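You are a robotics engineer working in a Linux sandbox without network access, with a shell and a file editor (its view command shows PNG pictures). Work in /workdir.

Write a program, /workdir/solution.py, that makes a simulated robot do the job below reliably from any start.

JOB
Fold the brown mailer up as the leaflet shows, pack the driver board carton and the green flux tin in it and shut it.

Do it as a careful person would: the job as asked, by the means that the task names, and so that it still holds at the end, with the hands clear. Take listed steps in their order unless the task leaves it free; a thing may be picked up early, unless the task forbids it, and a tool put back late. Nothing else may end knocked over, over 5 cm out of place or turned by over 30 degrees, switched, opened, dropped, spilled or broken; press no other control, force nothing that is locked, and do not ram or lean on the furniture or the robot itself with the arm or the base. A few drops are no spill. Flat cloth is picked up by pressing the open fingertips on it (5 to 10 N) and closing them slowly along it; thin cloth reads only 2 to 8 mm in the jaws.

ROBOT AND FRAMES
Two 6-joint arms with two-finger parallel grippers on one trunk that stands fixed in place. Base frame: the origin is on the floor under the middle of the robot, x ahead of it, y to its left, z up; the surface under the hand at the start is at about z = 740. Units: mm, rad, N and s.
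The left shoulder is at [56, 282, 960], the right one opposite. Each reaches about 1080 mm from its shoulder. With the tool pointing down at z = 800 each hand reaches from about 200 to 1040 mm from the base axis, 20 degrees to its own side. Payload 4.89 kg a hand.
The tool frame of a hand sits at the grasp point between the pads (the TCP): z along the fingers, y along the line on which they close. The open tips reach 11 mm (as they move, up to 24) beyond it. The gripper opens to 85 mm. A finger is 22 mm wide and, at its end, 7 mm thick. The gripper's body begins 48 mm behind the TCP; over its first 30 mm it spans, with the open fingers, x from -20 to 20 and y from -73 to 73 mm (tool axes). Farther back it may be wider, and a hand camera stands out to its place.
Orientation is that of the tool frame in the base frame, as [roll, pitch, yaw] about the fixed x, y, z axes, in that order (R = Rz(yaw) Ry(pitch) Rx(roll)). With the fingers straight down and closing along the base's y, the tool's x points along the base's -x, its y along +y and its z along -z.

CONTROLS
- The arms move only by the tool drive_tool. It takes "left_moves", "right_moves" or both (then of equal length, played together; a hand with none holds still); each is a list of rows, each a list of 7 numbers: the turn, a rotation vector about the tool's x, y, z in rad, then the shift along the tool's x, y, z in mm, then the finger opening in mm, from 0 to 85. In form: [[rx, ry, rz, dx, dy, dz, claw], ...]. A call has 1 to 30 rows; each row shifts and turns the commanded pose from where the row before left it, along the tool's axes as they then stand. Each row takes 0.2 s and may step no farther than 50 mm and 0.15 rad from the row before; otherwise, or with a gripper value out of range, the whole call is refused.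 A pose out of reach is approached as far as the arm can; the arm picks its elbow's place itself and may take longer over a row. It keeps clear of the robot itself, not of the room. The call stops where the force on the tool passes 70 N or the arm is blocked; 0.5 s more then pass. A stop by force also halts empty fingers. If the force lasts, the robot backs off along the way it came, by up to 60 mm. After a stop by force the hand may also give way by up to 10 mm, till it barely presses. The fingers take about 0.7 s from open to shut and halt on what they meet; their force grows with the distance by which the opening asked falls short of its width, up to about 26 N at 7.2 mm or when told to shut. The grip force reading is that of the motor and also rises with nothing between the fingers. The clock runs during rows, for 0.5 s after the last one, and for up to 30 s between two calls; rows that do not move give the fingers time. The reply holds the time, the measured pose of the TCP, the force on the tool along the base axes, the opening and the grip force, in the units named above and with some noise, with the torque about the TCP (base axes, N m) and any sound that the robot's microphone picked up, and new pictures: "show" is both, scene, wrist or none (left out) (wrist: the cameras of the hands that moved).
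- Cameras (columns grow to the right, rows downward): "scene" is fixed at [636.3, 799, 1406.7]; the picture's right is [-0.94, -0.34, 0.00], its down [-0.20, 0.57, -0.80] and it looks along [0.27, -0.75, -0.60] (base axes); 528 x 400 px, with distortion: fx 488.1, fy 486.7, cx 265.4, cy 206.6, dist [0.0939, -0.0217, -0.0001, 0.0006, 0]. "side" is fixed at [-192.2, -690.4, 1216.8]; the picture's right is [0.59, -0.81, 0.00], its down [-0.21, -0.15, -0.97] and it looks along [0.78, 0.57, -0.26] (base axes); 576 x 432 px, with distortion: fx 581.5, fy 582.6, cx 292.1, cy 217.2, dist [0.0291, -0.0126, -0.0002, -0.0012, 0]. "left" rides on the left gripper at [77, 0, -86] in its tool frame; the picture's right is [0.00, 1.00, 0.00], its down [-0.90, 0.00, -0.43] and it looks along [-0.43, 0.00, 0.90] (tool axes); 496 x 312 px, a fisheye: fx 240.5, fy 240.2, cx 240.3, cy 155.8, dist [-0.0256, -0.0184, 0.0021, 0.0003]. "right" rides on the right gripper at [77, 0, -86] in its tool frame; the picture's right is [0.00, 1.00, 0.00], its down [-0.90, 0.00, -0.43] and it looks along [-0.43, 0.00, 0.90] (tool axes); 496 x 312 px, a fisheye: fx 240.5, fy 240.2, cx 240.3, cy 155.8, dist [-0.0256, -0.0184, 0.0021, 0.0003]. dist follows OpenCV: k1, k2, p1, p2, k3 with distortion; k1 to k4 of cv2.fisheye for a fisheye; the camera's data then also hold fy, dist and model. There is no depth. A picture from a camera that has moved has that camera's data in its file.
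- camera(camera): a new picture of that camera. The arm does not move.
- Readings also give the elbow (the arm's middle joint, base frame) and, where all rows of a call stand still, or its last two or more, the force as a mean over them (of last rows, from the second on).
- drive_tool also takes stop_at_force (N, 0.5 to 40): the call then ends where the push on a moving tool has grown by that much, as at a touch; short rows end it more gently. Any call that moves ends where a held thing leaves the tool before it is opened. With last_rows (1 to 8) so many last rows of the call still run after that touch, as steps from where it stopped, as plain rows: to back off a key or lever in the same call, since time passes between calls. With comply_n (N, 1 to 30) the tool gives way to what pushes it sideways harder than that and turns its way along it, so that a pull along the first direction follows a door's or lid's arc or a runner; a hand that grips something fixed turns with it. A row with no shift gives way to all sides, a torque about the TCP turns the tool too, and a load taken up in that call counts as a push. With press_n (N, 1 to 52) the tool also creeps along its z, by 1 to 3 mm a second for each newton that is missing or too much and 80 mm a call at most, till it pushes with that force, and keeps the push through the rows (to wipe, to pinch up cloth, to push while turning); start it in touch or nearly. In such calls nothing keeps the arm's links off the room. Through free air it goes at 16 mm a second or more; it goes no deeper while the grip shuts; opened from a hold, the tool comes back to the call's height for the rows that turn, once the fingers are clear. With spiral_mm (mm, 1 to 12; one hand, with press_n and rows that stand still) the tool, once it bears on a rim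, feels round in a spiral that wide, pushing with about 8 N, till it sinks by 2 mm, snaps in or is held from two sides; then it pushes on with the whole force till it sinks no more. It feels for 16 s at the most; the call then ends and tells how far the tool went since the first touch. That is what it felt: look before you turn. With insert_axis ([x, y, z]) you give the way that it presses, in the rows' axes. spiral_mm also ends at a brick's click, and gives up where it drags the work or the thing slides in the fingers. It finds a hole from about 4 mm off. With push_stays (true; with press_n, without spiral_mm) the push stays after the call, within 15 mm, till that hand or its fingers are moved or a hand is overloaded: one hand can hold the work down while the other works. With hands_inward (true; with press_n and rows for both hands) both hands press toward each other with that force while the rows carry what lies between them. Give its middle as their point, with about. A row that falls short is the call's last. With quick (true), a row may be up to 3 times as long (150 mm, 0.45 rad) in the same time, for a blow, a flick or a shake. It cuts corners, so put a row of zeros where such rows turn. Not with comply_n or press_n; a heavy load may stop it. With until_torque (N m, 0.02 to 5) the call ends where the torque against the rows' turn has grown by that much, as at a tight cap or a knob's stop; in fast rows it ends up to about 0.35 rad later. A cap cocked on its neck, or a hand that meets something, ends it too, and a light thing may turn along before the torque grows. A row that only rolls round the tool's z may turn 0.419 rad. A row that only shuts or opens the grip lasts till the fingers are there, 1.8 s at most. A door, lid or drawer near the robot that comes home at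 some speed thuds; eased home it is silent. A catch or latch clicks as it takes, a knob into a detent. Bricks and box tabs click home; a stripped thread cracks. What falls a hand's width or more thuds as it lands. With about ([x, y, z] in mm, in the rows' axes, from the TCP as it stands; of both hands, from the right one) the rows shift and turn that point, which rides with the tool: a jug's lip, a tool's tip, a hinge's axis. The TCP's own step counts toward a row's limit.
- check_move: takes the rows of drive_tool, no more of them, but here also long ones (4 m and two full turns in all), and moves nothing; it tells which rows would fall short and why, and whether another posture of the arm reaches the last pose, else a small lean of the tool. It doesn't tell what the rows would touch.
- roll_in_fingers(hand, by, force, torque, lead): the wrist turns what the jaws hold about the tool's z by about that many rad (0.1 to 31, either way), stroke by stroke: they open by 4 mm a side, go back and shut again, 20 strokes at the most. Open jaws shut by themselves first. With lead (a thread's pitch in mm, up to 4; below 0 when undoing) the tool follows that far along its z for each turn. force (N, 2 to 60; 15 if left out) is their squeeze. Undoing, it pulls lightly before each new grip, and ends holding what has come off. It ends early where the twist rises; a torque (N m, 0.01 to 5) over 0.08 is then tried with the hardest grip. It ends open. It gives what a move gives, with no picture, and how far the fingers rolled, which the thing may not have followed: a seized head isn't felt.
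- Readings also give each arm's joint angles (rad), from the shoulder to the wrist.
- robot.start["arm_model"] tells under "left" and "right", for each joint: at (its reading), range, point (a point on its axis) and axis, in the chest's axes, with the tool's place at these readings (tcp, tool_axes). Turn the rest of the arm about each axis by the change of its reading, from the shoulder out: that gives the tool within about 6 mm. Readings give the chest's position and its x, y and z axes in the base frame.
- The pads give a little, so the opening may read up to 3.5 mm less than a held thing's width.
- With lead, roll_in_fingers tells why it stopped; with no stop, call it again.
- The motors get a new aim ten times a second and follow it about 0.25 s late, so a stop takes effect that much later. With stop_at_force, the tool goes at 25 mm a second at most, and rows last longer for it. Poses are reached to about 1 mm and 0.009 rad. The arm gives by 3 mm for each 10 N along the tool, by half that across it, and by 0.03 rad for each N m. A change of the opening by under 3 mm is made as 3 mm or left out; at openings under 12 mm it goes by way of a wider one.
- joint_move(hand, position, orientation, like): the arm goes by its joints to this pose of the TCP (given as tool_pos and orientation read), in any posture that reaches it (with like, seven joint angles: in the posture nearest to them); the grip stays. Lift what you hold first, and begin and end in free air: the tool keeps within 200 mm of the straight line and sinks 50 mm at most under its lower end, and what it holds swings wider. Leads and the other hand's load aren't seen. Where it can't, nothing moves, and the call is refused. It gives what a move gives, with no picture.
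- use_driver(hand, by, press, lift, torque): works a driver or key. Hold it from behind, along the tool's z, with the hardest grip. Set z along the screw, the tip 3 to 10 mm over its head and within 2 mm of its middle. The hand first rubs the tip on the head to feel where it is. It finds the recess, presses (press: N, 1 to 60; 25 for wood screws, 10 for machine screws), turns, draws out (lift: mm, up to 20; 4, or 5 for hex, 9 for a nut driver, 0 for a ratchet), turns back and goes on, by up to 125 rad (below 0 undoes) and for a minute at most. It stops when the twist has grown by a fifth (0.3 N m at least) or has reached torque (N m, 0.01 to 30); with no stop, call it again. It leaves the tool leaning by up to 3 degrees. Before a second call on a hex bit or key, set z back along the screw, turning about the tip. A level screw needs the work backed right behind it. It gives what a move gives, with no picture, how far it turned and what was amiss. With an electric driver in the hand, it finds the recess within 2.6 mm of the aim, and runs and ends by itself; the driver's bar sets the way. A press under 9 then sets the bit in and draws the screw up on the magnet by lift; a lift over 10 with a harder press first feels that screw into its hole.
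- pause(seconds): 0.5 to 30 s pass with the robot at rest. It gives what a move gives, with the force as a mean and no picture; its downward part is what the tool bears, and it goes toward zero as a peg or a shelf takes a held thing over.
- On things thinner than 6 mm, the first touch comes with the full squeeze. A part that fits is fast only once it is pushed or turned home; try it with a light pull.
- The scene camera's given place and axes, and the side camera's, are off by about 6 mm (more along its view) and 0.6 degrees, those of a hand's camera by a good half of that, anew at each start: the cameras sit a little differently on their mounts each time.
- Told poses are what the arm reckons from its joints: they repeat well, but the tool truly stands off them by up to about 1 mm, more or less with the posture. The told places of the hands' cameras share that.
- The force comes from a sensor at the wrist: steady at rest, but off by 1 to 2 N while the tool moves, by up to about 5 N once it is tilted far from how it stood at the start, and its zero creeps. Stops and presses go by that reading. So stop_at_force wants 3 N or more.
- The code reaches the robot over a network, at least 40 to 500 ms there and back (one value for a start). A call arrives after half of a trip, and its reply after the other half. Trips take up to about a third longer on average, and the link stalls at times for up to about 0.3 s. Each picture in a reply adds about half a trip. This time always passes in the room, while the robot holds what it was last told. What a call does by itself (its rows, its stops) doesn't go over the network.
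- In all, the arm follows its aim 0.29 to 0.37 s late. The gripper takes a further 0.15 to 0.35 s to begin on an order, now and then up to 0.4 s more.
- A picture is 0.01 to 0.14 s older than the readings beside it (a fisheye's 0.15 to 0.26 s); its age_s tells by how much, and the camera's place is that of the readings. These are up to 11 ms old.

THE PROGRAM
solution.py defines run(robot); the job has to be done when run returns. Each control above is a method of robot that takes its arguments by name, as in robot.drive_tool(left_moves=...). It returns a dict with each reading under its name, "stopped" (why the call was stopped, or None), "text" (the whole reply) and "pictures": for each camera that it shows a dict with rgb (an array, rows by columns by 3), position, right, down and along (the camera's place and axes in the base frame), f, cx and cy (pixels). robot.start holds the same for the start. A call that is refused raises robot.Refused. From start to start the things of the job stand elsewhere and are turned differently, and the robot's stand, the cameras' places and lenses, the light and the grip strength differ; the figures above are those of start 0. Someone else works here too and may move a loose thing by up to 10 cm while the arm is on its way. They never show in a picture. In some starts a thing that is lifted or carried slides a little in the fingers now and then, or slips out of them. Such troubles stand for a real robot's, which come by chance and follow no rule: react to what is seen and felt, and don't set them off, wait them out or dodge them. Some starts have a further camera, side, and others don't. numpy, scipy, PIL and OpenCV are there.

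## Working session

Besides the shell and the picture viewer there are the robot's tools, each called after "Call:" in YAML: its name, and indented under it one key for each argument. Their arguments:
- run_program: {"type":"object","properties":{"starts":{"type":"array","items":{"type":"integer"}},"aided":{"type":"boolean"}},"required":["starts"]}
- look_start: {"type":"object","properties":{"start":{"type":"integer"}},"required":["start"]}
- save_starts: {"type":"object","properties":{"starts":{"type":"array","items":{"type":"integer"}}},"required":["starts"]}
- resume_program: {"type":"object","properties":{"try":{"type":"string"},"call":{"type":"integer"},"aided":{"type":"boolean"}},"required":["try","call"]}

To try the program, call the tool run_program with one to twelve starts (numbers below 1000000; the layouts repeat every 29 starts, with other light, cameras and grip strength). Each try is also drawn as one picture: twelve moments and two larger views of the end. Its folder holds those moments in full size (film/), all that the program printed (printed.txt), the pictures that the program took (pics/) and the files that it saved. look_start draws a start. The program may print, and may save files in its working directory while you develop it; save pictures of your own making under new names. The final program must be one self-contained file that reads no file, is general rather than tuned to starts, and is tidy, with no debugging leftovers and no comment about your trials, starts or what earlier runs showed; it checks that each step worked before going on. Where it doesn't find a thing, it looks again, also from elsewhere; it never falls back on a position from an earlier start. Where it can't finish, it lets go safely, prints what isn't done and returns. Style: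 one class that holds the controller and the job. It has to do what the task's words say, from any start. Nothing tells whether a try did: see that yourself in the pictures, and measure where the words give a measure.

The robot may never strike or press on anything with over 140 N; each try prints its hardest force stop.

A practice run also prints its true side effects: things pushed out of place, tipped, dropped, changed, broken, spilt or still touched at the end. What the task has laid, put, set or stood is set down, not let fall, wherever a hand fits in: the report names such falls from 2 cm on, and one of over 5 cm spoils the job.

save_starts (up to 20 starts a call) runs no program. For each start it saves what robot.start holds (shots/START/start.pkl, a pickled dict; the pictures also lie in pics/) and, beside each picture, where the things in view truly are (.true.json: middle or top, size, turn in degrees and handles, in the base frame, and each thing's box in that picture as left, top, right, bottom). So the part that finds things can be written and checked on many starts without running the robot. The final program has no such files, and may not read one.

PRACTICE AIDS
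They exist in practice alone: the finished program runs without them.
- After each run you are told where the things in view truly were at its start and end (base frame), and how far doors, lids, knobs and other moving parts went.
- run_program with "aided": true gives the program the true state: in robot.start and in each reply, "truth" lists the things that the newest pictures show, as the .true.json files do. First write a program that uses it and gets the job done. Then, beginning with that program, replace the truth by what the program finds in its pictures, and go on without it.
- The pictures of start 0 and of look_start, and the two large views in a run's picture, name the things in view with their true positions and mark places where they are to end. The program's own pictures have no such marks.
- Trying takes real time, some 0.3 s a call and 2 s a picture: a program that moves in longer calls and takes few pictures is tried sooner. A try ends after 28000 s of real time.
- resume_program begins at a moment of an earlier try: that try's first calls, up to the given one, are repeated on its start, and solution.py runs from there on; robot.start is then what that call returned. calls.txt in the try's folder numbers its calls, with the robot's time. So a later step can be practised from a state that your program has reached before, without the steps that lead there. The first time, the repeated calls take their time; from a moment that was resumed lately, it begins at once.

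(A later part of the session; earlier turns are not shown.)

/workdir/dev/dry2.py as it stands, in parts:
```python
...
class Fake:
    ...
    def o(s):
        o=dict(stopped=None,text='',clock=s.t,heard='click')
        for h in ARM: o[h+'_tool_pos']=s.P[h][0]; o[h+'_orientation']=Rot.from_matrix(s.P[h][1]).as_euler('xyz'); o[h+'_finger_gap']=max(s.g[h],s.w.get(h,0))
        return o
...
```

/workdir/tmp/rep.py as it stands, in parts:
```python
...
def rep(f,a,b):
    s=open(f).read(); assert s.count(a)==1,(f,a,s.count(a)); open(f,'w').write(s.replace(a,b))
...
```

```bash
cd /workdir && cat dev/dry2.py dev/wrap.py go.sh tmp/rep.py tmp/off.py; ls; ls tmp
```

```text
"""dry run of src pieces: IK + clearance along all rows; perception faked"""
import sys,json,numpy as np
sys.path.insert(0,'/workdir/dev')
import geo
from kin import ARM,st
from scipy.spatial.transform import Rotation as Rot
exec(compile(open('/workdir/tmp/final.py').read(),'final','exec'))
T=json.load(open('/workdir/tmp/truth.json')); N=sys.argv[1]; GEO=sys.argv[2:] ; t=T[N]
EDGE={824:590,710:590,771:640,785:640,805:590,707:590,730:590,797:590,770:590,754:640,851:590,724:640,777:640,758:640,718:590,746:590,738:590,825:640,783:640,810:640,691:590,887:590,756:640,794:590,788:640,731:590}
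SH={'front wall':'fw','back wall':'bw','lid':'l','flap':'tf'}
for h in SIDE: SH.update({f'{h} {a}':h[0]+b for a,b in(('front ear','fe'),('back ear','be'),('wing','lW'),('outer wall','ow'),('wall top','wt'),('inner wall','iw'))})
class Fake:
    class Refused(Exception): pass
    def __init__(s):
        s.q={h:ARM[h].at.copy() for h in ARM}; s.P={h:ARM[h].fk(s.q[h])[:2] for h in ARM}; s.g={h:85. for h in ARM}; s.t=0; s.n=0; s.job=None; s.w={}; s.start=dict(s.o(),arm_model=st['arm_model']); s.start['chest position']=[0,0,960]
    def o(s):
        o=dict(stopped=None,text='',clock=s.t,heard='click')
        for h in ARM: o[h+'_tool_pos']=s.P[h][0]; o[h+'_orientation']=Rot.from_matrix(s.P[h][1]).as_euler('xyz'); o[h+'_finger_gap']=max(s.g[h],s.w.get(h,0))
        return o
    def drive_tool(s,**kw):
        s.n+=1; j=s.job; f=sys._getframe(1); w=[]
        while f:
            if f.f_code.co_name not in('move','drive','press'): w.append(f'{f.f_code.co_name}:{f.f_lineno}')
            f=f.f_back
        for h in ARM:
            bad=None; sing=9; rows=kw.get(h+'_moves') or []; worst=(99,); hg=999
            for i,r in enumerate(rows):
                assert np.linalg.norm(r[:3])<=0.1501 and np.linalg.norm(r[3:6])<=50 and 0<=r[6]<=85,(r,w)
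                p,R=s.P[h]; s.P[h]=(p+R@r[3:6],R@Rot.from_rotvec(r[:3]).as_matrix())
                if r[6]==0 and s.g[h]>0: s.w[h]={'steady':10,'pick':48}.get(w[0].split(':')[0],0)
                if r[6]>0: s.w[h]=0
                s.g[h]=r[6]
                s.q[h],e=ARM[h].ik(*s.P[h],s.q[h]); sing=min(sing,abs(np.sin(s.q[h][4])),abs(np.sin(s.q[h][2])))
                wr=s.P[h][0]-242*s.P[h][1][:,2]
                if np.hypot(*wr[:2])<275 and not bad: bad=('trunk',wr.round())
                if e>2 and not bad: bad=(i,round(e),s.q[h].round(2),s.P[h][0].round())
                if GEO and (GEO==['all'] or any(g in x for x in w for g in GEO)):
                    loc=lambda k:((s.P[k][0]-j.point(0,0,0))@j.box_axes(),j.box_axes().T@s.P[k][1],max(s.g[k],s.w.get(k,0)))
                    m=geo.margin(loc(h),[{SH[k]:j.state[k] for k in SH}],E=j.state['x']-(j.edge or 0),sub=5)
                    if m[0]<worst[0]: worst=(float(m[0]),m[1],f'{i+1}/{len(rows)}')
                    if len(kw.get(OTHER[h]+'_moves') or [])==0: hg=min(hg,geo.handgap(loc(h),loc(OTHER[h])))
            if bad or sing<0.3 or abs(s.q[h][5])>2.9 and rows:
                s.bad=getattr(s,'bad',0)+1
                if s.bad<3: print('call',s.n,h,'BAD' if bad else 'sing',bad and bad[:2] or round(sing,2),s.q[h].round(1),w[0])
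            if worst[0]<10 or hg<30: print('   ',w[0],h[0],worst,hg if hg<30 else '')
        s.t+=0.2*len(kw.get('left_moves') or kw.get('right_moves'))+0.7
        return s.o()
class Dry(MailerJob):
    def picture(s,h): return {}
    def search_mailer(s,views,middle,*a):
        if s.edge is None: m=t['brown mailer']; s.state.update(x=m['centre'][0],y=m['centre'][1],yaw=m['yaw'])
    def stroke(s,st):
        super().stroke(st); turn=wrap(-90-s.state['yaw']); hub=s.point(0,20,0)[:2]; d=s.blank_goal(turn)-hub
        if len(st)==2: s.state['yaw']+=np.clip(turn,-65,65)
        hub=hub+d*min(1,130/np.linalg.norm(d+1e-9)); m=hub-20*rot(Z,s.state['yaw'])[:2,1]; s.state.update(x=m[0],y=m[1])
    def fit_mailer(s,*a): return 1
    def fit_folds(s,v,c):
        if 'front wall' in c: pass
    def find_edge(s,v): s.edge=EDGE.get(round(t['brown mailer']['centre'][0]),640)-6; return True
    def find_item(s,n,*a): return s.items.get(n) or (vec(*t[n]['centre'][:2]),t[n]['yaw'])
    def clearance(s,*a): return lambda p:np.full(len(p),200.)
    def choose_grip(s,n,*a):
        r=super().choose_grip(n,*a); s.ch=getattr(s,'ch',[])+[(n[-3:],r[0][0],r[2])]; return r
    def clear_hands(s): print('FAILED',sys.exc_info()[1]); raise SystemExit
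r=Fake(); r.job=j=Dry(r)
if len(sys.argv)>1 and 0: pass
j.run(); print(N,'dry',r.n,'calls',round(r.t),'s',j.ch)


# ======== dev wrapper ========
import pickle, sys, traceback, zlib, base64
np.set_printoptions(precision=1, suppress=True, linewidth=200)
CFG = dict(override=False, first=0, last=99, snap=None)
SHORT = lambda n: ''.join(w[0] if w != 'wing' else 'W' for w in n.split()) + ('p' if n == 'flap' else '')
class Proxy:
    def __init__(s, r, job): s.r = r; s.start = r.start; s.Refused = r.Refused; s.n = 0; s.job = job
    def __getattr__(s, k):
        def f(**kw):
            s.n += 1; o = getattr(s.r, k)(**kw); s.job.take(o); return o
        return f
class Dev(MailerJob):
    def __init__(s, r):
        s.parts = {}; s.rec = []; s.stage = 'init'; s.take(r.start)
        start = r.start
        if CFG['snap']:
            snap = pickle.loads(zlib.decompress(base64.b64decode(CFG['snap'])))
            p = Proxy(r, s); p.start = dict(snap['start'], **{k: v for k, v in start.items() if k != 'arm_model'})
            super().__init__(p)
            s.__dict__.update(snap['vars'])
        else: super().__init__(Proxy(r, s))
        s.start0 = {k: s.robot.start[k] for k in s.robot.start if k != 'pictures' and k != 'truth'}
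    def take(s, o):
        for t in o.get('truth') or []: s.parts[t['name'].replace('brown mailer ', '').replace('tuck ', '').replace('lid wing', 'wing')] = t
    def out(s, *a):
        with open('log.txt', 'a') as f: print(*a, file=f)
    def true(s):
        m = s.parts.get('brown mailer')
        if not m: return {}
        return dict({n: t['now'] for n, t in s.parts.items() if n in PANELS and 'now' in t}, x=m['centre'][0], y=m['centre'][1], yaw=m['yaw'])
    def tline(s):
        t = s.true()
        if not t: return ''
        m = s.parts['brown mailer']; d = (vec(*m['centre']) - s.point(0, 0, 0)) @ s.box_axes()
        return f"box({d[0]:.0f} {d[1]:.0f} {d[2]:.0f}){wrap(t['yaw']-s.state['yaw']):.1f}" + (f" t{m['tilt']}" if m['tilt'] else '') + ' ' + ' '.join(
            f'{SHORT(n)}={t[n]:.0f}' for n in PANELS if n in t and abs(t[n] - s.state[n]) > 4)
    def drive(s, paths, *a, **kw):
        f = sys._getframe(1)
        while f.f_code.co_name in ('move', 'drive', 'press'): f = f.f_back
        try: return super().drive(paths, *a, **kw)
        finally:
            o = s.reading; t = f"  {s.robot.n} {o['clock']:.0f}s {f.f_code.co_name}:{f.f_lineno}"; Q = s.box_axes(); v = lambda x: '(' + ' '.join(f'{c:.0f}' for c in x) + ')'
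            for h in SIDE:
                p, R = s.measured(h); t += ' ' + h[0].upper()
                if h in paths: t += v((p + R[:, 2] * tip_length(min(85, s.gap(h))) - s.point(0, 0, 0)) @ Q) + f'g{s.gap(h):.0f}'
                t += 'F' + v(vec(*o[h + '_ft_force']) @ Q)
            s.out(t, s.tline(), o.get('heard') or '', ('STOP ' + o['stopped'][11:110]) if o['stopped'] else '')
    def picture(s, hand):
        v = super().picture(hand); f = sys._getframe(1); names = []
        while f: names.append(f.f_code.co_name); f = f.f_back
        s.rec.append(dict(tag=s.stage, by=names[:5], cam=hand, n=s.robot.n, state=dict(s.state), edge=s.edge, tint=dict(s.table_tint), parts=dict(s.parts), true=s.true(),
                          pic={k: v[k] for k in v if k not in ('card', 'table', 'white', 'green', 'blue', 'known', 'warm')},
                          o={k: x for k, x in s.reading.items() if k.startswith(('left', 'right'))}))
        return v
    def fit_mailer(s, views, free):
        r = super().fit_mailer(views, free)
        if s.stage in ('clear_the_way', 'place_blank'): s.out(f'# fit {len(views)} share {r:.2f} at', vec(s.state['x'], s.state['y'], s.state['yaw']), s.tline())
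        return r
    def find_edge(s, views):
        r = super().find_edge(views); s.out('# edge', r, s.edge and round(s.edge, 1)); return r
    def find_item(s, name, *a, **kw):
        r = super().find_item(name, *a, **kw); t = s.parts.get(name)
        s.out('# item', name[-6:], r and (r[0], r[1]), t and ('true', t['centre'], t['yaw'], t['tilt'], 'inbox', (vec(*t['centre']) - s.point(0, 0, 0)) @ s.box_axes())); return r
    def choose_grip(s, *a):
        r = super().choose_grip(*a); s.out('# grip', r[0], round(r[1]), r[2]); return r
    def fit_folds(s, view, creases):
        r = super().fit_folds(view, creases)
        s.out(f'# look {r:.2f}', {SHORT(c): round(s.state[c]) for c in creases}, f"E={s.state['x']-s.edge:.0f}", s.tline())
        if CFG['override']:
            t = s.true(); s.state.update({k: t[k] for k in (*creases, 'x', 'y', 'yaw') if k in t})
        return r
    def clear_hands(s):
        s.out('# FAILED', repr(sys.exc_info()[1])[:200]); super().clear_hands()
    def attempt(s, step, *a):
        s.stage = step.__name__ + ''.join('_' + x.split()[-1] for x in a); s.i += 1
        s.out(f'## {s.i} {s.stage} call {s.robot.n} {s.reading["clock"]:.0f}s')
        keep = {k: getattr(s, k) for k in ('aim', 'off_aim', 'holder', 'carrier', 'state', 'table_tint', 'edge', 'items', 'parts', 'reading')}
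        keep['reading'] = {k: x for k, x in s.reading.items() if k not in ('pictures', 'truth')}
        pickle.dump(dict(vars=keep, start=s.start0, n=s.robot.n), open(f'snap{s.i}.pkl', 'wb'))
        try: return super().attempt(step, *a)
        finally: pickle.dump(s.rec, open('rec.pkl', 'wb'))
    def steps(s):
        s.i = CFG['first'] - 1
        return super().steps()[CFG['first']:CFG['last'] + 1]
def run(robot):
    j = Dev(robot)
    try: j.run()
    except Exception: j.out(traceback.format_exc()); raise
    j.out('## end', f'{j.reading["clock"]:.0f}s', {SHORT(k): round(v) for k, v in j.true().items()})
# usage: go.sh 'override=True,last=5' [run_dir stage]
cd /workdir; cat src/[a-e]_*.py > tmp/final.py; cat tmp/final.py dev/wrap.py > solution.py
echo "CFG.update($1)" >> solution.py
if [ -n "$2" ]; then python3 - "$2" "$3" <<'P'
import sys,pickle,zlib,base64
b=open(f'runs/{sys.argv[1]}/snap{sys.argv[2]}.pkl','rb').read()
open('solution.py','a').write(f"CFG.update(first={sys.argv[2]},snap={base64.b64encode(zlib.compress(b))!r})\n"); print('resume at call',pickle.loads(b)['n'])
P
fi
python3 -c "import ast;ast.parse(open('solution.py').read())"; date +%T
A,B,C,D,J=['/workdir/src/'+f for f in('a_head.py','b_move.py','c_see.py','d_look.py','e_job.py')]
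def rep(f,a,b):
    s=open(f).read(); assert s.count(a)==1,(f,a,s.count(a)); open(f,'w').write(s.replace(a,b))
def cut(f,a,b,new):
    """replace from the start of a up to the start of b"""
    s=open(f).read(); assert s.count(a)==1,(f,a,s.count(a)); i=s.index(a); j=s.index(b,i+1) if b else len(s); open(f,'w').write(s[:i]+new+s[j:])
import sys,json,pickle,time; sys.path.insert(0,'/workdir/tmp')
from recs import *
exec(''.join(open(f).read() for f in sorted(glob.glob('/workdir/src/[a-e]_*.py')))); np.set_printoptions(precision=1,suppress=True,linewidth=200)
class M(MailerJob):
    def __init__(s,r):
        s.state=dict(r['state']); s.table_tint=dict(r['tint']); s.robot=s; s.edge=r['edge']; s.items={}
    def camera(s,camera): return dict(pictures={camera:s.pic})
    def view(s,r):
        s.pic=r['pic']; s.reading=r['o']; return s.picture(r['cam'])
def draw(m,v,k=2):
    im=cv2.resize(v['rgb'],None,fx=k,fy=k,interpolation=cv2.INTER_CUBIC); im[cv2.resize(v['known'],None,fx=k,fy=k)<0.5,2]=160
    for rim in panel_rims(m.state): cv2.polylines(im,[np.int32((project(v,rim[:,0],m.state)*k+(k-1)/2)*16)],True,(255,0,255),1,cv2.LINE_AA,4)
    return im
def crop(m,v,p,r=40,k=3,maps=False):
    c=project(v,vec(*p),m.state); f=lambda a:cv2.resize(cv2.getRectSubPix(a,(2*r,2*r),(float(c[0]),float(c[1]))),None,fx=k,fy=k,interpolation=cv2.INTER_CUBIC)
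    return f(np.uint8(255*np.dstack([v['white'],v['green']*.7+v['known']*.3,v['blue']])) if maps else v['rgb'])
__pycache__
dev
go.sh
lg.sh
lg2.sh
pics
runs
shots
solution.py
src
start0
tmp
a.png
b.png
cam.py
d1.txt
d2.txt
final.py
g1.py
g2.py
g3.py
geo3.txt
hand.py
m.png
mont.py
off.py
ov.py
ov0.png
ov12.png
ov24.png
parts.py
recs.py
rect.py
rep.py
s0.png
t1.py
t10.py
t2.py
t3.py
t4.py
t5.py
t6.py
t7.py
t8.py
t9.py
top.py
truth.json
u1.py
u2.py
```

```bash
cd /workdir && python3 - <<'P'
import sys; sys.path.insert(0,'tmp')
from rep import *
rep('/workdir/dev/dry2.py',"o[h+'_finger_gap']=max(s.g[h],s.w.get(h,0))","o[h+'_finger_gap']=max(s.g[h],s.w.get(h,0)); o[h+'_ft_force']=[0,0,0]")
P
./go.sh 'override=True'; (timeout 500 python3 dev/dry2.py 28 2>&1 | cut -c1-170 | tail -20) & (timeout 500 python3 dev/dry2.py 3 raise_back_wall crease_back_wall fold_front_wall 2>&1 | cut -c1-170| tail -40 > tmp/d1.txt); wait; cat tmp/d1.txt
```

```text
14:43:13
The mailer is folded, packed and shut.
28 dry 211 calls 564 s [('tin', 'r', 22.0), ('ton', 'r', 36), ('ton', 'r', 36), ('ton', 'r', 22.0), ('tin', 'r', 22.0), ('tin', 'r', 22.0)]
    raise_back_wall:842 r (3.0, 'pad/fw', '28/28') 
    raise_back_wall:846 r (-1.4, 'pad/fw', '2/4') 
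    raise_back_wall:847 l (6.8, 'pad/tf', '3/3') 
    raise_back_wall:848 r (-1.5, 'pad/fw', '1/3') 
    pin:342 r (3.0, 'pad/base', '9/9') 
    pin:343 r (3.0, 'pad/base', '1/3') 
    raise_back_wall:850 l (9.8, 'pad/tf', '1/20') 
    pin:342 r (3.7, 'pad/riw', '6/6') 
    pin:343 r (3.7, 'pad/riw', '1/3') 
    crease_back_wall:865 l (-1.5, 'rest/l', '20/20') 
    crease_back_wall:866 l (-1.5, 'pad/bw', '1/10') 
    crease_back_wall:867 l (-1.5, 'rest/l', '2/21') 
    crease_back_wall:868 l (-1.5, 'rest/l', '1/19') 
    fold_front_wall:887 r (5.0, 'pad/fw', '12/12') 
    pin:342 l (4.1, 'pad/base', '7/7') 
    pin:343 l (4.1, 'pad/base', '1/3') 
    fold_front_wall:889 r (-1.4, 'pad/fw', '3/18') 
The mailer is folded, packed and shut.
3 dry 169 calls 468 s [('ton', 'r', 22.0), ('ton', 'r', 22.0), ('tin', 'r', 22.0), ('tin', 'r', 22.0)]
```

Call:
run_program:
  starts: [3,0,9,20,28,13]
  aided: true

```text
start 3: the program ran to its end; ended at 315 s after 124 calls; force stops 1, the hardest at 70 N; side effects: none; picture: runs/036_start3/film.png
truly, at the start (base frame, mm): brown mailer middle [785.0, 204.0, 741.0], turned -89.0 degrees; driver board carton middle [734.0, -98.0, 748.0], turned -85.0 degrees; brown mailer inside top [789.0, 204.0, 743.0], turned -89.0 degrees; green flux tin middle [921.0, -22.0, 748.0], turned -5.0 degrees; duster middle [749.0, -226.0, 757.0], its own corners [[815.0, -136.0, 741.0], [849.0, -231.0, 746.0], [680.0, -238.0, 749.0], [695.0, -149.0, 741.0]], 25% lying open; brown mailer left front ear middle [699.0, 318.0, 741.0], turned to -0.0 degrees (shut 90.0, open 0.0); brown mailer front wall middle [699.0, 204.0, 741.0], turned to 0.0 degrees (shut 90.0, open 0.0); brown mailer left outer wall middle [783.0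, 327.0, 741.0], turned to -0.0 degrees (shut 90.0, open 0.0); brown mailer left wall top middle [783.0, 359.0, 741.0], turned to 0.0 degrees (shut 90.0, open 0.0); brown mailer left inner wall middle [783.0, 391.0, 741.0], turned to 0.0 degrees (shut 90.0, open 0.0); brown mailer right inner wall middle [787.0, 18.0, 741.0], turned to 0.0 degrees (shut 90.0, open 0.0); brown mailer right front ear middle [702.0, 89.0, 741.0], turned to -0.0 degrees (shut 90.0, open 0.0); brown mailer right wall top middle [786.0, 50.0, 741.0], turned to 0.0 degrees (shut 90.0, open 0.0); green wax stick middle [940.0, -190.0, 775.0], turned -90.0 degrees; brown mailer left back ear middle [868.0, 320.0, 741.0], turned to 0.0 degrees (shut 90.0, open 0.0); blue polishing block middle [940.0, -260.0, 766.0], turned -90.0 degrees
truly, at the end (base frame, mm): brown mailer middle [665.0, 189.0, 741.0], turned -90.0 degrees; driver board carton middle [734.0, -98.0, 748.0], turned -85.0 degrees; brown mailer inside top [669.0, 189.0, 743.0], turned -90.0 degrees; green flux tin middle [921.0, -22.0, 748.0], turned -5.0 degrees; brown mailer right inner wall middle [664.0, 61.0, 810.0], turned to 50.8 degrees (shut 90.0, open 0.0); brown mailer right wall top middle [664.0, 49.0, 781.0], turned to 27.8 degrees (shut 90.0, open 0.0); brown mailer left front ear middle [594.0, 303.0, 765.0], turned to -15.4 degrees (shut 90.0, open 0.0); brown mailer left lid wing middle [738.0, 291.0, 854.0], turned to 0.0 degrees (shut 90.0, open 0.0); brown mailer right lid wing middle [736.0, 85.0, 854.0], turned to 0.0 degrees (shut 90.0, open 0.0); brown mailer right front ear middle [622.0, 95.0, 776.0], turned to 81.7 degrees (shut 90.0, open 0.0); brown mailer left inner wall middle [667.0, 375.0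, 742.0], turned to -0.0 degrees (shut 90.0, open 0.0); brown mailer right outer wall middle [664.0, 73.0, 760.0], turned to 39.1 degrees (shut 90.0, open 0.0); brown mailer left wall top middle [666.0, 343.0, 742.0], turned to 0.0 degrees (shut 90.0, open 0.0); brown mailer left outer wall middle [666.0, 311.0, 742.0], turned to 0.2 degrees (shut 90.0, open 0.0); brown mailer right back ear middle [700.0, 95.0, 772.0], turned to 81.3 degrees (shut 90.0, open 0.0); brown mailer left back ear middle [732.0, 302.0, 768.0], turned to -12.7 degrees (shut 90.0, open 0.0)
truly, parts that move: brown mailer left front ear turns from 90 (shut) to 0 (open) degrees: -0 at the start, -36.3 to -0 on the way, -15.4 at the end; brown mailer front wall turns from 90 (shut) to 0 (open) degrees: 0 at the start, -2.4 to 149 on the way, 70.8 at the end; brown mailer left outer wall turns from 90 (shut) to 0 (open) degrees: -0 at the start, -0 to 0.3 on the way, 0.2 at the end; brown mailer left wall top turns from 90 (shut) to 0 (open) degrees: 0 at the start, 0 to 0 on the way, 0 at the end; brown mailer left inner wall turns from 90 (shut) to 0 (open) degrees: 0 at the start, 0 to 0 on the way, -0 at the end; brown mailer right inner wall turns from 90 (shut) to 0 (open) degrees: 0 at the start, 0 to 116 on the way, 50.8 at the end; brown mailer right front ear turns from 90 (shut) to 0 (open) degrees: -0 at the start, -36.3 to 149.1 on the way, 81.7 at the end; brown mailer right wall top turns from 90 (shut) to 0 (open) degrees: 0 at the start, -1.4 to 68.5 on the way, 27.8 at the end
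Stopped, as stopped in row 4 (right hand): the force on the tool passed its limit at 70 N (the readings are from after the stop); the commanded pose is now the measured one. Not done: fold the right wall, fold the left ears, fold the left wall, fold the tuck flap, fold the left wing, fold the right wing, push the box onto the table, pack the driver board carton, pack the green flux tin, shut the lid.

start 0: the program ran to its end; ended at 480 s after 175 calls; force stops 0; side effects: none; picture: runs/036_start0/film.png
truly, at the start (base frame, mm): brown mailer middle [824.0, 223.0, 741.0], turned 135.0 degrees; driver board carton middle [660.0, -75.0, 748.0], turned 8.0 degrees; brown mailer inside top [821.0, 220.0, 743.0], turned 135.0 degrees; green flux tin middle [816.0, -208.0, 748.0], turned -89.0 degrees; duster middle [699.0, -276.0, 757.0], its own corners [[765.0, -186.0, 741.0], [799.0, -281.0, 746.0], [630.0, -288.0, 749.0], [645.0, -199.0, 741.0]], 25% lying open; brown mailer right back ear middle [683.0, 244.0, 741.0], turned to 0.0 degrees (shut 90.0, open 0.0); brown mailer right lid wing middle [630.0, 174.0, 741.0], turned to 0.0 degrees (shut 90.0, open 0.0); brown mailer right inner wall middle [691.0, 354.0, 741.0], turned to 0.0 degrees (shut 90.0, open 0.0); brown mailer right wall top middle [714.0, 332.0, 741.0], turned to 0.0 degrees (shut 90.0, open 0.0); brown mailer right outer wall middle [737.0, 309.0, 741.0], turned to -0.0 degrees (shut 90.0, open 0.0); green wax stick middle [890.0, -240.0, 775.0], turned -90.0 degrees; blue polishing block middle [890.0, -310.0, 766.0], turned -90.0 degrees; brown mailer lid middle [704.0, 102.0, 741.0], turned to -0.0 degrees (shut 90.0, open 0.0); brown mailer back wall middle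 [763.0, 162.0, 741.0], turned to -0.0 degrees (shut 90.0, open 0.0); brown mailer tuck flap middle [648.0, 45.0, 741.0], turned to -0.0 degrees (shut 90.0, open 0.0); brown mailer left lid wing middle [777.0, 29.0, 741.0], turned to 0.0 degrees (shut 90.0, open 0.0)
truly, at the end (base frame, mm): brown mailer middle [614.0, 189.0, 741.0], turned -90.0 degrees; driver board carton middle [861.0, -101.0, 748.0], turned 22.0 degrees; brown mailer inside top [618.0, 189.0, 743.0], turned -90.0 degrees; green flux tin middle [816.0, -208.0, 748.0], turned -89.0 degrees; brown mailer right inner wall middle [614.0, 64.0, 809.0], turned to 49.9 degrees (shut 90.0, open 0.0); brown mailer right wall top middle [614.0, 49.0, 781.0], turned to 33.4 degrees (shut 90.0, open 0.0); brown mailer left lid wing middle [685.0, 292.0, 855.0], turned to 0.3 degrees (shut 90.0, open 0.0); brown mailer left front ear middle [542.0, 302.0, 765.0], turned to -22.1 degrees (shut 90.0, open 0.0); brown mailer right lid wing middle [683.0, 85.0, 855.0], turned to 0.8 degrees (shut 90.0, open 0.0); brown mailer right front ear middle [573.0, 95.0, 775.0], turned to 81.2 degrees (shut 90.0, open 0.0); brown mailer left inner wall middle [616.0, 375.0, 742.0], turned to -0.0 degrees (shut 90.0, open 0.0); brown mailer right outer wall middle [614.0, 73.0, 760.0], turned to 39.1 degrees (shut 90.0, open 0.0); brown mailer left wall top middle [615.0, 344.0, 742.0], turned to 0.1 degrees (shut 90.0, open 0.0); brown mailer left outer wall middle [615.0, 311.0, 742.0], turned to 0.2 degrees (shut 90.0, open 0.0); brown mailer right back ear middle [649.0, 95.0, 772.0], turned to 80.3 degrees (shut 90.0, open 0.0); brown mailer left back ear middle [681.0, 303.0, 768.0], turned to -12.9 degrees (shut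 90.0, open 0.0)
truly, parts that move: brown mailer right back ear turns from 90 (shut) to 0 (open) degrees: 0 at the start, -32.4 to 147.3 on the way, 80.3 at the end; brown mailer right lid wing turns from 90 (shut) to 0 (open) degrees: 0 at the start, 0 to 1 on the way, 0.8 at the end; brown mailer right inner wall turns from 90 (shut) to 0 (open) degrees: 0 at the start, 0 to 111.2 on the way, 49.9 at the end; brown mailer right wall top turns from 90 (shut) to 0 (open) degrees: 0 at the start, -1.3 to 78.6 on the way, 33.4 at the end; brown mailer right outer wall turns from 90 (shut) to 0 (open) degrees: -0 at the start, -0.1 to 89.9 on the way, 39.1 at the end; brown mailer lid turns from 90 (shut) to 0 (open) degrees: -0 at the start, -0 to 9.3 on the way, 0.6 at the end; brown mailer back wall turns from 90 (shut) to 0 (open) degrees: -0 at the start, -0.6 to 149.8 on the way, 82.9 at the end; brown mailer tuck flap turns from 90 (shut) to 0 (open) degrees: -0 at the start, -0 to 2.5 on the way, 1 at the end
Stopped, as the tabs of the right wall did not click home. Not done: fold the right wall, fold the left ears, fold the left wall, fold the tuck flap, fold the left wing, fold the right wing, push the box onto the table, pack the driver board carton, pack the green flux tin, shut the lid.

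start 9: the program ran to its end; ended at 361 s after 142 calls; force stops 1, the hardest at 70 N; side effects: none; picture: runs/036_start9/film.png
truly, at the start (base frame, mm): brown mailer middle [754.0, 293.0, 741.0], turned -96.0 degrees; driver board carton middle [935.0, 95.0, 748.0], turned 23.0 degrees; brown mailer inside top [758.0, 293.0, 743.0], turned -96.0 degrees; green flux tin middle [1008.0, -11.0, 748.0], turned 32.0 degrees; brown mailer left front ear middle [683.0, 417.0, 741.0], turned to -0.0 degrees (shut 90.0, open 0.0); brown mailer front wall middle [669.0, 303.0, 741.0], turned to 0.0 degrees (shut 90.0, open 0.0); brown mailer left outer wall middle [767.0, 415.0, 741.0], turned to -0.0 degrees (shut 90.0, open 0.0); brown mailer left wall top middle [771.0, 447.0, 741.0], turned to 0.0 degrees (shut 90.0, open 0.0); brown mailer right front ear middle [658.0, 188.0, 741.0], turned to -0.0 degrees (shut 90.0, open 0.0); brown mailer left inner wall middle [774.0, 479.0, 741.0], turned to 0.0 degrees (shut 90.0, open 0.0)
truly, at the end (base frame, mm): brown mailer middle [665.0, 187.0, 741.0], turned -90.0 degrees; driver board carton middle [886.0, -90.0, 748.0], turned 22.0 degrees; brown mailer inside top [669.0, 187.0, 743.0], turned -90.0 degrees; green flux tin middle [1008.0, -11.0, 748.0], turned 32.0 degrees; brown mailer right inner wall middle [664.0, 60.0, 809.0], turned to 49.6 degrees (shut 90.0, open 0.0); brown mailer right wall top middle [664.0, 47.0, 781.0], turned to 31.5 degrees (shut 90.0, open 0.0); brown mailer right lid wing middle [735.0, 83.0, 854.0], turned to 0.0 degrees (shut 90.0, open 0.0); brown mailer right front ear middle [619.0, 87.0, 776.0], turned to 66.2 degrees (shut 90.0, open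 0.0); brown mailer left front ear middle [592.0, 301.0, 764.0], turned to -18.4 degrees (shut 90.0, open 0.0); brown mailer left lid wing middle [736.0, 289.0, 854.0], turned to 0.0 degrees (shut 90.0, open 0.0); brown mailer right outer wall middle [664.0, 70.0, 760.0], turned to 38.4 degrees (shut 90.0, open 0.0); brown mailer left inner wall middle [666.0, 373.0, 742.0], turned to -0.0 degrees (shut 90.0, open 0.0); brown mailer left wall top middle [666.0, 341.0, 742.0], turned to 0.0 degrees (shut 90.0, open 0.0); brown mailer left outer wall middle [665.0, 309.0, 742.0], turned to 0.1 degrees (shut 90.0, open 0.0); brown mailer right back ear middle [700.0, 92.0, 772.0], turned to 80.6 degrees (shut 90.0, open 0.0); brown mailer left back ear middle [732.0, 300.0, 768.0], turned to -15.5 degrees (shut 90.0, open 0.0)
truly, parts that move: brown mailer left front ear turns from 90 (shut) to 0 (open) degrees: -0 at the start, -42.1 to -0 on the way, -18.4 at the end; brown mailer front wall turns from 90 (shut) to 0 (open) degrees: 0 at the start, -2.4 to 150.4 on the way, 68.7 at the end; brown mailer left outer wall turns from 90 (shut) to 0 (open) degrees: -0 at the start, -0 to 0.3 on the way, 0.1 at the end; brown mailer left wall top turns from 90 (shut) to 0 (open) degrees: 0 at the start, 0 to 0.1 on the way, 0 at the end; brown mailer right front ear turns from 90 (shut) to 0 (open) degrees: -0 at the start, -42.1 to 150.6 on the way, 66.2 at the end; brown mailer left inner wall turns from 90 (shut) to 0 (open) degrees: 0 at the start, 0 to 0 on the way, -0 at the end; brown mailer right outer wall turns from 90 (shut) to 0 (open) degrees: -0 at the start, -0.1 to 90 on the way, 38.4 at the end; brown mailer right wall top turns from 90 (shut) to 0 (open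) degrees: 0 at the start, -1.3 to 75.4 on the way, 31.5 at the end
Stopped, as the tabs of the right wall did not click home. Not done: fold the right wall, fold the left ears, fold the left wall, fold the tuck flap, fold the left wing, fold the right wing, push the box onto the table, pack the driver board carton, pack the green flux tin, shut the lid.

start 20: the program ran to its end; ended at 411 s after 163 calls; force stops 0; side effects: none; picture: runs/036_start20/film.png
truly, at the start (base frame, mm): brown mailer middle [810.0, 173.0, 741.0], turned -14.0 degrees; driver board carton middle [762.0, -85.0, 748.0], turned 136.0 degrees; brown mailer inside top [811.0, 177.0, 743.0], turned -14.0 degrees; green flux tin middle [905.0, -69.0, 748.0], turned -160.0 degrees; brown mailer left lid wing middle [752.0, 364.0, 741.0], turned to 0.0 degrees (shut 90.0, open 0.0); brown mailer left back ear middle [720.0, 283.0, 741.0], turned to 0.0 degrees (shut 90.0, open 0.0); brown mailer left inner wall middle [629.0, 219.0, 741.0], turned to -0.0 degrees (shut 90.0, open 0.0); brown mailer left wall top middle [660.0, 211.0, 741.0], turned to -0.0 degrees (shut 90.0, open 0.0); brown mailer left outer wall middle [692.0, 203.0, 741.0], turned to -0.0 degrees (shut 90.0, open 0.0); brown mailer lid middle [852.0, 337.0, 741.0], turned to -0.0 degrees (shut 90.0, open 0.0); brown mailer back wall middle [831.0, 256.0, 741.0], turned to -0.0 degrees (shut 90.0, open 0.0); brown mailer tuck flap middle [872.0, 415.0, 741.0], turned to -0.0 degrees (shut 90.0, open 0.0); duster middle [749.0, -226.0, 757.0], its own corners [[815.0, -136.0, 741.0], [849.0, -231.0, 746.0], [680.0, -238.0, 749.0], [695.0, -149.0, 741.0]], 25% lying open; brown mailer left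 front ear middle [678.0, 120.0, 741.0], turned to -0.0 degrees (shut 90.0, open 0.0); brown mailer right lid wing middle [952.0, 312.0, 741.0], turned to 0.0 degrees (shut 90.0, open 0.0); brown mailer front wall middle [789.0, 90.0, 741.0], turned to 0.0 degrees (shut 90.0, open 0.0)
truly, at the end (base frame, mm): brown mailer middle [663.0, 190.0, 741.0], turned -90.0 degrees; driver board carton middle [876.0, -151.0, 748.0], turned -162.0 degrees; brown mailer inside top [667.0, 190.0, 743.0], turned -90.0 degrees; green flux tin middle [905.0, -69.0, 748.0], turned -160.0 degrees; brown mailer right inner wall middle [662.0, 63.0, 809.0], turned to 49.4 degrees (shut 90.0, open 0.0); brown mailer right wall top middle [662.0, 50.0, 781.0], turned to 32.1 degrees (shut 90.0, open 0.0); brown mailer left front ear middle [589.0, 303.0, 764.0], turned to -21.9 degrees (shut 90.0, open 0.0); brown mailer left lid wing middle [735.0, 292.0, 855.0], turned to 0.9 degrees (shut 90.0, open 0.0); brown mailer right lid wing middle [733.0, 86.0, 854.0], turned to 0.2 degrees (shut 90.0, open 0.0); brown mailer right front ear middle [617.0, 90.0, 775.0], turned to 65.2 degrees (shut 90.0, open 0.0); brown mailer left inner wall middle [665.0, 376.0, 742.0], turned to -0.0 degrees (shut 90.0, open 0.0); brown mailer right outer wall middle [662.0, 74.0, 760.0], turned to 38.6 degrees (shut 90.0, open 0.0); brown mailer left wall top middle [665.0, 345.0, 742.0], turned to 0.0 degrees (shut 90.0, open 0.0); brown mailer left outer wall middle [664.0, 312.0, 742.0], turned to 0.3 degrees (shut 90.0, open 0.0); brown mailer right back ear middle [698.0, 96.0, 772.0], turned to 80.8 degrees (shut 90.0, open 0.0); brown mailer left back ear middle [730.0, 303.0, 768.0], turned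 to -12.3 degrees (shut 90.0, open 0.0)
truly, parts that move: brown mailer left lid wing turns from 90 (shut) to 0 (open) degrees: 0 at the start, 0 to 1.2 on the way, 0.9 at the end; brown mailer left back ear turns from 90 (shut) to 0 (open) degrees: 0 at the start, -32 to 0.4 on the way, -12.3 at the end; brown mailer left inner wall turns from 90 (shut) to 0 (open) degrees: -0 at the start, -0 to -0 on the way, -0 at the end; brown mailer left wall top turns from 90 (shut) to 0 (open) degrees: -0 at the start, -0 to 0.1 on the way, 0 at the end; brown mailer left outer wall turns from 90 (shut) to 0 (open) degrees: -0 at the start, -0 to 0.3 on the way, 0.3 at the end; brown mailer lid turns from 90 (shut) to 0 (open) degrees: -0 at the start, -0 to 9 on the way, 0.4 at the end; brown mailer back wall turns from 90 (shut) to 0 (open) degrees: -0 at the start, -0.7 to 149.7 on the way, 82.6 at the end; brown mailer tuck flap turns from 90 (shut) to 0 (open) degrees: -0 at the start, -0 to 2.5 on the way, 1.1 at the end
Stopped, as the tabs of the right wall did not click home. Not done: fold the right wall, fold the left ears, fold the left wall, fold the tuck flap, fold the left wing, fold the right wing, push the box onto the table, pack the driver board carton, pack the green flux tin, shut the lid.

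start 28: the program ran to its end; ended at 414 s after 167 calls; force stops 1, the hardest at 70 N; side effects: none; picture: runs/036_start28/film.png
truly, at the start (base frame, mm): brown mailer middle [731.0, 262.0, 741.0], turned 62.0 degrees; driver board carton middle [952.0, -17.0, 748.0], turned -98.0 degrees; brown mailer inside top [728.0, 263.0, 743.0], turned 62.0 degrees; green flux tin middle [628.0, -53.0, 748.0], turned 155.0 degrees; duster middle [700.0, -176.0, 757.0], its own corners [[765.0, -86.0, 741.0], [800.0, -181.0, 746.0], [630.0, -188.0, 749.0], [645.0, -99.0, 741.0]], 25% lying open; brown mailer right lid wing middle [629.0, 433.0, 741.0], turned to 0.0 degrees (shut 90.0, open 0.0); brown mailer lid middle [582.0, 341.0, 741.0], turned to -0.0 degrees (shut 90.0, open 0.0); brown mailer right back ear middle [711.0, 402.0, 741.0], turned to 0.0 degrees (shut 90.0, open 0.0); brown mailer tuck flap middle [511.0, 379.0, 741.0], turned to -0.0 degrees (shut 90.0, open 0.0); brown mailer back wall middle [656.0, 302.0, 741.0], turned to -0.0 degrees (shut 90.0, open 0.0); green wax stick middle [890.0, -140.0, 775.0], turned -90.0 degrees; blue polishing block middle [890.0, -210.0, 766.0], turned -90.0 degrees; brown mailer right outer wall middle [789.0, 370.0, 741.0], turned to -0.0 degrees (shut 90.0, open 0.0); brown mailer right wall top middle [804.0, 398.0, 741.0], turned to 0.0 degrees (shut 90.0, open 0.0); brown mailer right inner wall middle [819.0, 426.0, 741.0], turned to 0.0 degrees (shut 90.0, open 0.0); brown mailer left lid wing middle [532.0, 250.0, 741.0], turned to 0.0 degrees (shut 90.0, open 0.0)
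truly, at the end (base frame, mm): brown mailer middle [616.0, 188.0, 741.0], turned -91.0 degrees; driver board carton middle [952.0, -17.0, 748.0], turned -98.0 degrees; brown mailer inside top [620.0, 188.0, 743.0], turned -91.0 degrees; green flux tin middle [848.0, -49.0, 748.0], turned 105.0 degrees; brown mailer right inner wall middle [614.0, 60.0, 809.0], turned to 50.3 degrees (shut 90.0, open 0.0); brown mailer right wall top middle [614.0, 48.0, 781.0], turned to 29.2 degrees (shut 90.0, open 0.0); brown mailer right lid wing middle [686.0, 84.0, 854.0], turned to 0.2 degrees (shut 90.0, open 0.0); brown mailer right front ear middle [570.0, 88.0, 775.0], turned to 65.0 degrees (shut 90.0, open 0.0); brown mailer left front ear middle [541.0, 301.0, 764.0], turned to -23.3 degrees (shut 90.0, open 0.0); brown mailer left lid wing middle [688.0, 290.0, 854.0], turned to 0.7 degrees (shut 90.0, open 0.0); brown mailer right outer wall middle [614.0, 72.0, 760.0], turned to 38.6 degrees (shut 90.0, open 0.0); brown mailer left inner wall middle [617.0, 374.0, 742.0], turned to 0.0 degrees (shut 90.0, open 0.0); brown mailer left wall top middle [617.0, 343.0, 742.0], turned to 0.4 degrees (shut 90.0, open 0.0); brown mailer left outer wall middle [617.0, 310.0, 742.0], turned to 0.2 degrees (shut 90.0, open 0.0); brown mailer right back ear middle [650.0, 94.0, 772.0], turned to 82.1 degrees (shut 90.0, open 0.0); brown mailer left back ear middle [682.0, 301.0, 768.0], turned to -11.9 degrees (shut 90.0, open 0.0)
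truly, parts that move: brown mailer right lid wing turns from 90 (shut) to 0 (open) degrees: 0 at the start, 0 to 0.3 on the way, 0.2 at the end; brown mailer lid turns from 90 (shut) to 0 (open) degrees: -0 at the start, -0 to 9.5 on the way, 0.7 at the end; brown mailer right back ear turns from 90 (shut) to 0 (open) degrees: 0 at the start, -31 to 148.7 on the way, 82.1 at the end; brown mailer tuck flap turns from 90 (shut) to 0 (open) degrees: -0 at the start, -0 to 2.5 on the way, 1.1 at the end; brown mailer back wall turns from 90 (shut) to 0 (open) degrees: -0 at the start, -0.8 to 149.4 on the way, 82.1 at the end; brown mailer right outer wall turns from 90 (shut) to 0 (open) degrees: -0 at the start, -0.1 to 90.1 on the way, 38.6 at the end; brown mailer right wall top turns from 90 (shut) to 0 (open) degrees: 0 at the start, -1.3 to 70.4 on the way, 29.2 at the end; brown mailer right inner wall turns from 90 (shut) to 0 (open) degrees: 0 at the start, 0 to 114 on the way, 50.3 at the end
Stopped, as the tabs of the right wall did not click home. Not done: fold the right wall, fold the left ears, fold the left wall, fold the tuck flap, fold the left wing, fold the right wing, push the box onto the table, pack the driver board carton, pack the green flux tin, shut the lid.

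start 13: the program ran to its end; ended at 341 s after 139 calls; force stops 0; side effects: none; picture: runs/036_start13/film.png
truly, at the start (base frame, mm): brown mailer middle [758.0, 60.0, 741.0], turned -76.0 degrees; driver board carton middle [760.0, -244.0, 748.0], turned -66.0 degrees; brown mailer inside top [762.0, 61.0, 743.0], turned -76.0 degrees; green flux tin middle [908.0, -137.0, 748.0], turned 143.0 degrees; duster middle [750.0, -376.0, 757.0], its own corners [[815.0, -286.0, 741.0], [850.0, -381.0, 746.0], [680.0, -388.0, 749.0], [695.0, -299.0, 741.0]], 25% lying open; green wax stick middle [940.0, -340.0, 775.0], turned -90.0 degrees; blue polishing block middle [940.0, -410.0, 766.0], turned -90.0 degrees; brown mailer left front ear middle [648.0, 150.0, 741.0], turned to -0.0 degrees (shut 90.0, open 0.0); brown mailer right inner wall middle [804.0, -121.0, 741.0], turned to 0.0 degrees (shut 90.0, open 0.0); brown mailer left wall top middle [720.0, 210.0, 741.0], turned to 0.0 degrees (shut 90.0, open 0.0); brown mailer left inner wall middle [712.0, 241.0, 741.0], turned to 0.0 degrees (shut 90.0, open 0.0); brown mailer left outer wall middle [728.0, 178.0, 741.0], turned to -0.0 degrees (shut 90.0, open 0.0); dusting brush middle [1000.0, -300.0, 776.0], turned -90.0 degrees; brown mailer right wall top middle [796.0, -90.0, 741.0], turned to 0.0 degrees (shut 90.0, open 0.0); orange oil bottle middle [1005.0, -370.0, 780.0], turned -90.0 degrees; brown mailer right front ear middle [704.0, -72.0, 741.0], turned to -0.0 degrees (shut 90.0, open 0.0)
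truly, at the end (base frame, mm): brown mailer middle [662.0, 189.0, 741.0], turned -91.0 degrees; driver board carton middle [760.0, -244.0, 748.0], turned -66.0 degrees; brown mailer inside top [666.0, 189.0, 743.0], turned -91.0 degrees; green flux tin middle [908.0, -137.0, 748.0], turned 143.0 degrees; brown mailer right inner wall middle [661.0, 61.0, 809.0], turned to 48.8 degrees (shut 90.0, open 0.0); brown mailer right wall top middle [661.0, 49.0, 781.0], turned to 31.6 degrees (shut 90.0, open 0.0); brown mailer left front ear middle [589.0, 303.0, 764.0], turned to -20.9 degrees (shut 90.0, open 0.0); brown mailer right lid wing middle [733.0, 85.0, 854.0], turned to 0.1 degrees (shut 90.0, open 0.0); brown mailer left lid wing middle [736.0, 291.0, 854.0], turned to 0.0 degrees (shut 90.0, open 0.0); brown mailer right front ear middle [618.0, 97.0, 776.0], turned to 83.4 degrees (shut 90.0, open 0.0); brown mailer right outer wall middle [661.0, 73.0, 760.0], turned to 38.1 degrees (shut 90.0, open 0.0); brown mailer left inner wall middle [665.0, 375.0, 742.0], turned to -0.0 degrees (shut 90.0, open 0.0); brown mailer left wall top middle [665.0, 344.0, 742.0], turned to 0.1 degrees (shut 90.0, open 0.0); brown mailer left outer wall middle [664.0, 311.0, 742.0], turned to 0.3 degrees (shut 90.0, open 0.0); brown mailer right back ear middle [697.0, 95.0, 772.0], turned to 81.9 degrees (shut 90.0, open 0.0); brown mailer left back ear middle [730.0, 302.0, 768.0], turned to -13.4 degrees (shut 90.0, open 0.0)
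truly, parts that move: brown mailer left front ear turns from 90 (shut) to 0 (open) degrees: -0 at the start, -46.4 to -0 on the way, -20.9 at the end; brown mailer right inner wall turns from 90 (shut) to 0 (open) degrees: 0 at the start, 0 to 111.9 on the way, 48.8 at the end; brown mailer left wall top turns from 90 (shut) to 0 (open) degrees: 0 at the start, 0 to 0.1 on the way, 0.1 at the end; brown mailer left inner wall turns from 90 (shut) to 0 (open) degrees: 0 at the start, 0 to 0 on the way, -0 at the end; brown mailer left outer wall turns from 90 (shut) to 0 (open) degrees: -0 at the start, -0 to 0.3 on the way, 0.3 at the end; brown mailer right wall top turns from 90 (shut) to 0 (open) degrees: 0 at the start, -1.3 to 76 on the way, 31.6 at the end; brown mailer right front ear turns from 90 (shut) to 0 (open) degrees: -0 at the start, -46.4 to 149.1 on the way, 83.4 at the end; brown mailer right outer wall turns from 90 (shut) to 0 (open) degrees: -0 at the start, -0.1 to 90 on the way, 38.1 at the end
Stopped, as the tabs of the right wall did not click home. Not done: fold the right wall, fold the left ears, fold the left wall, fold the tuck flap, fold the left wing, fold the right wing, push the box onto the table, pack the driver board carton, pack the green flux tin, shut the lid.
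```

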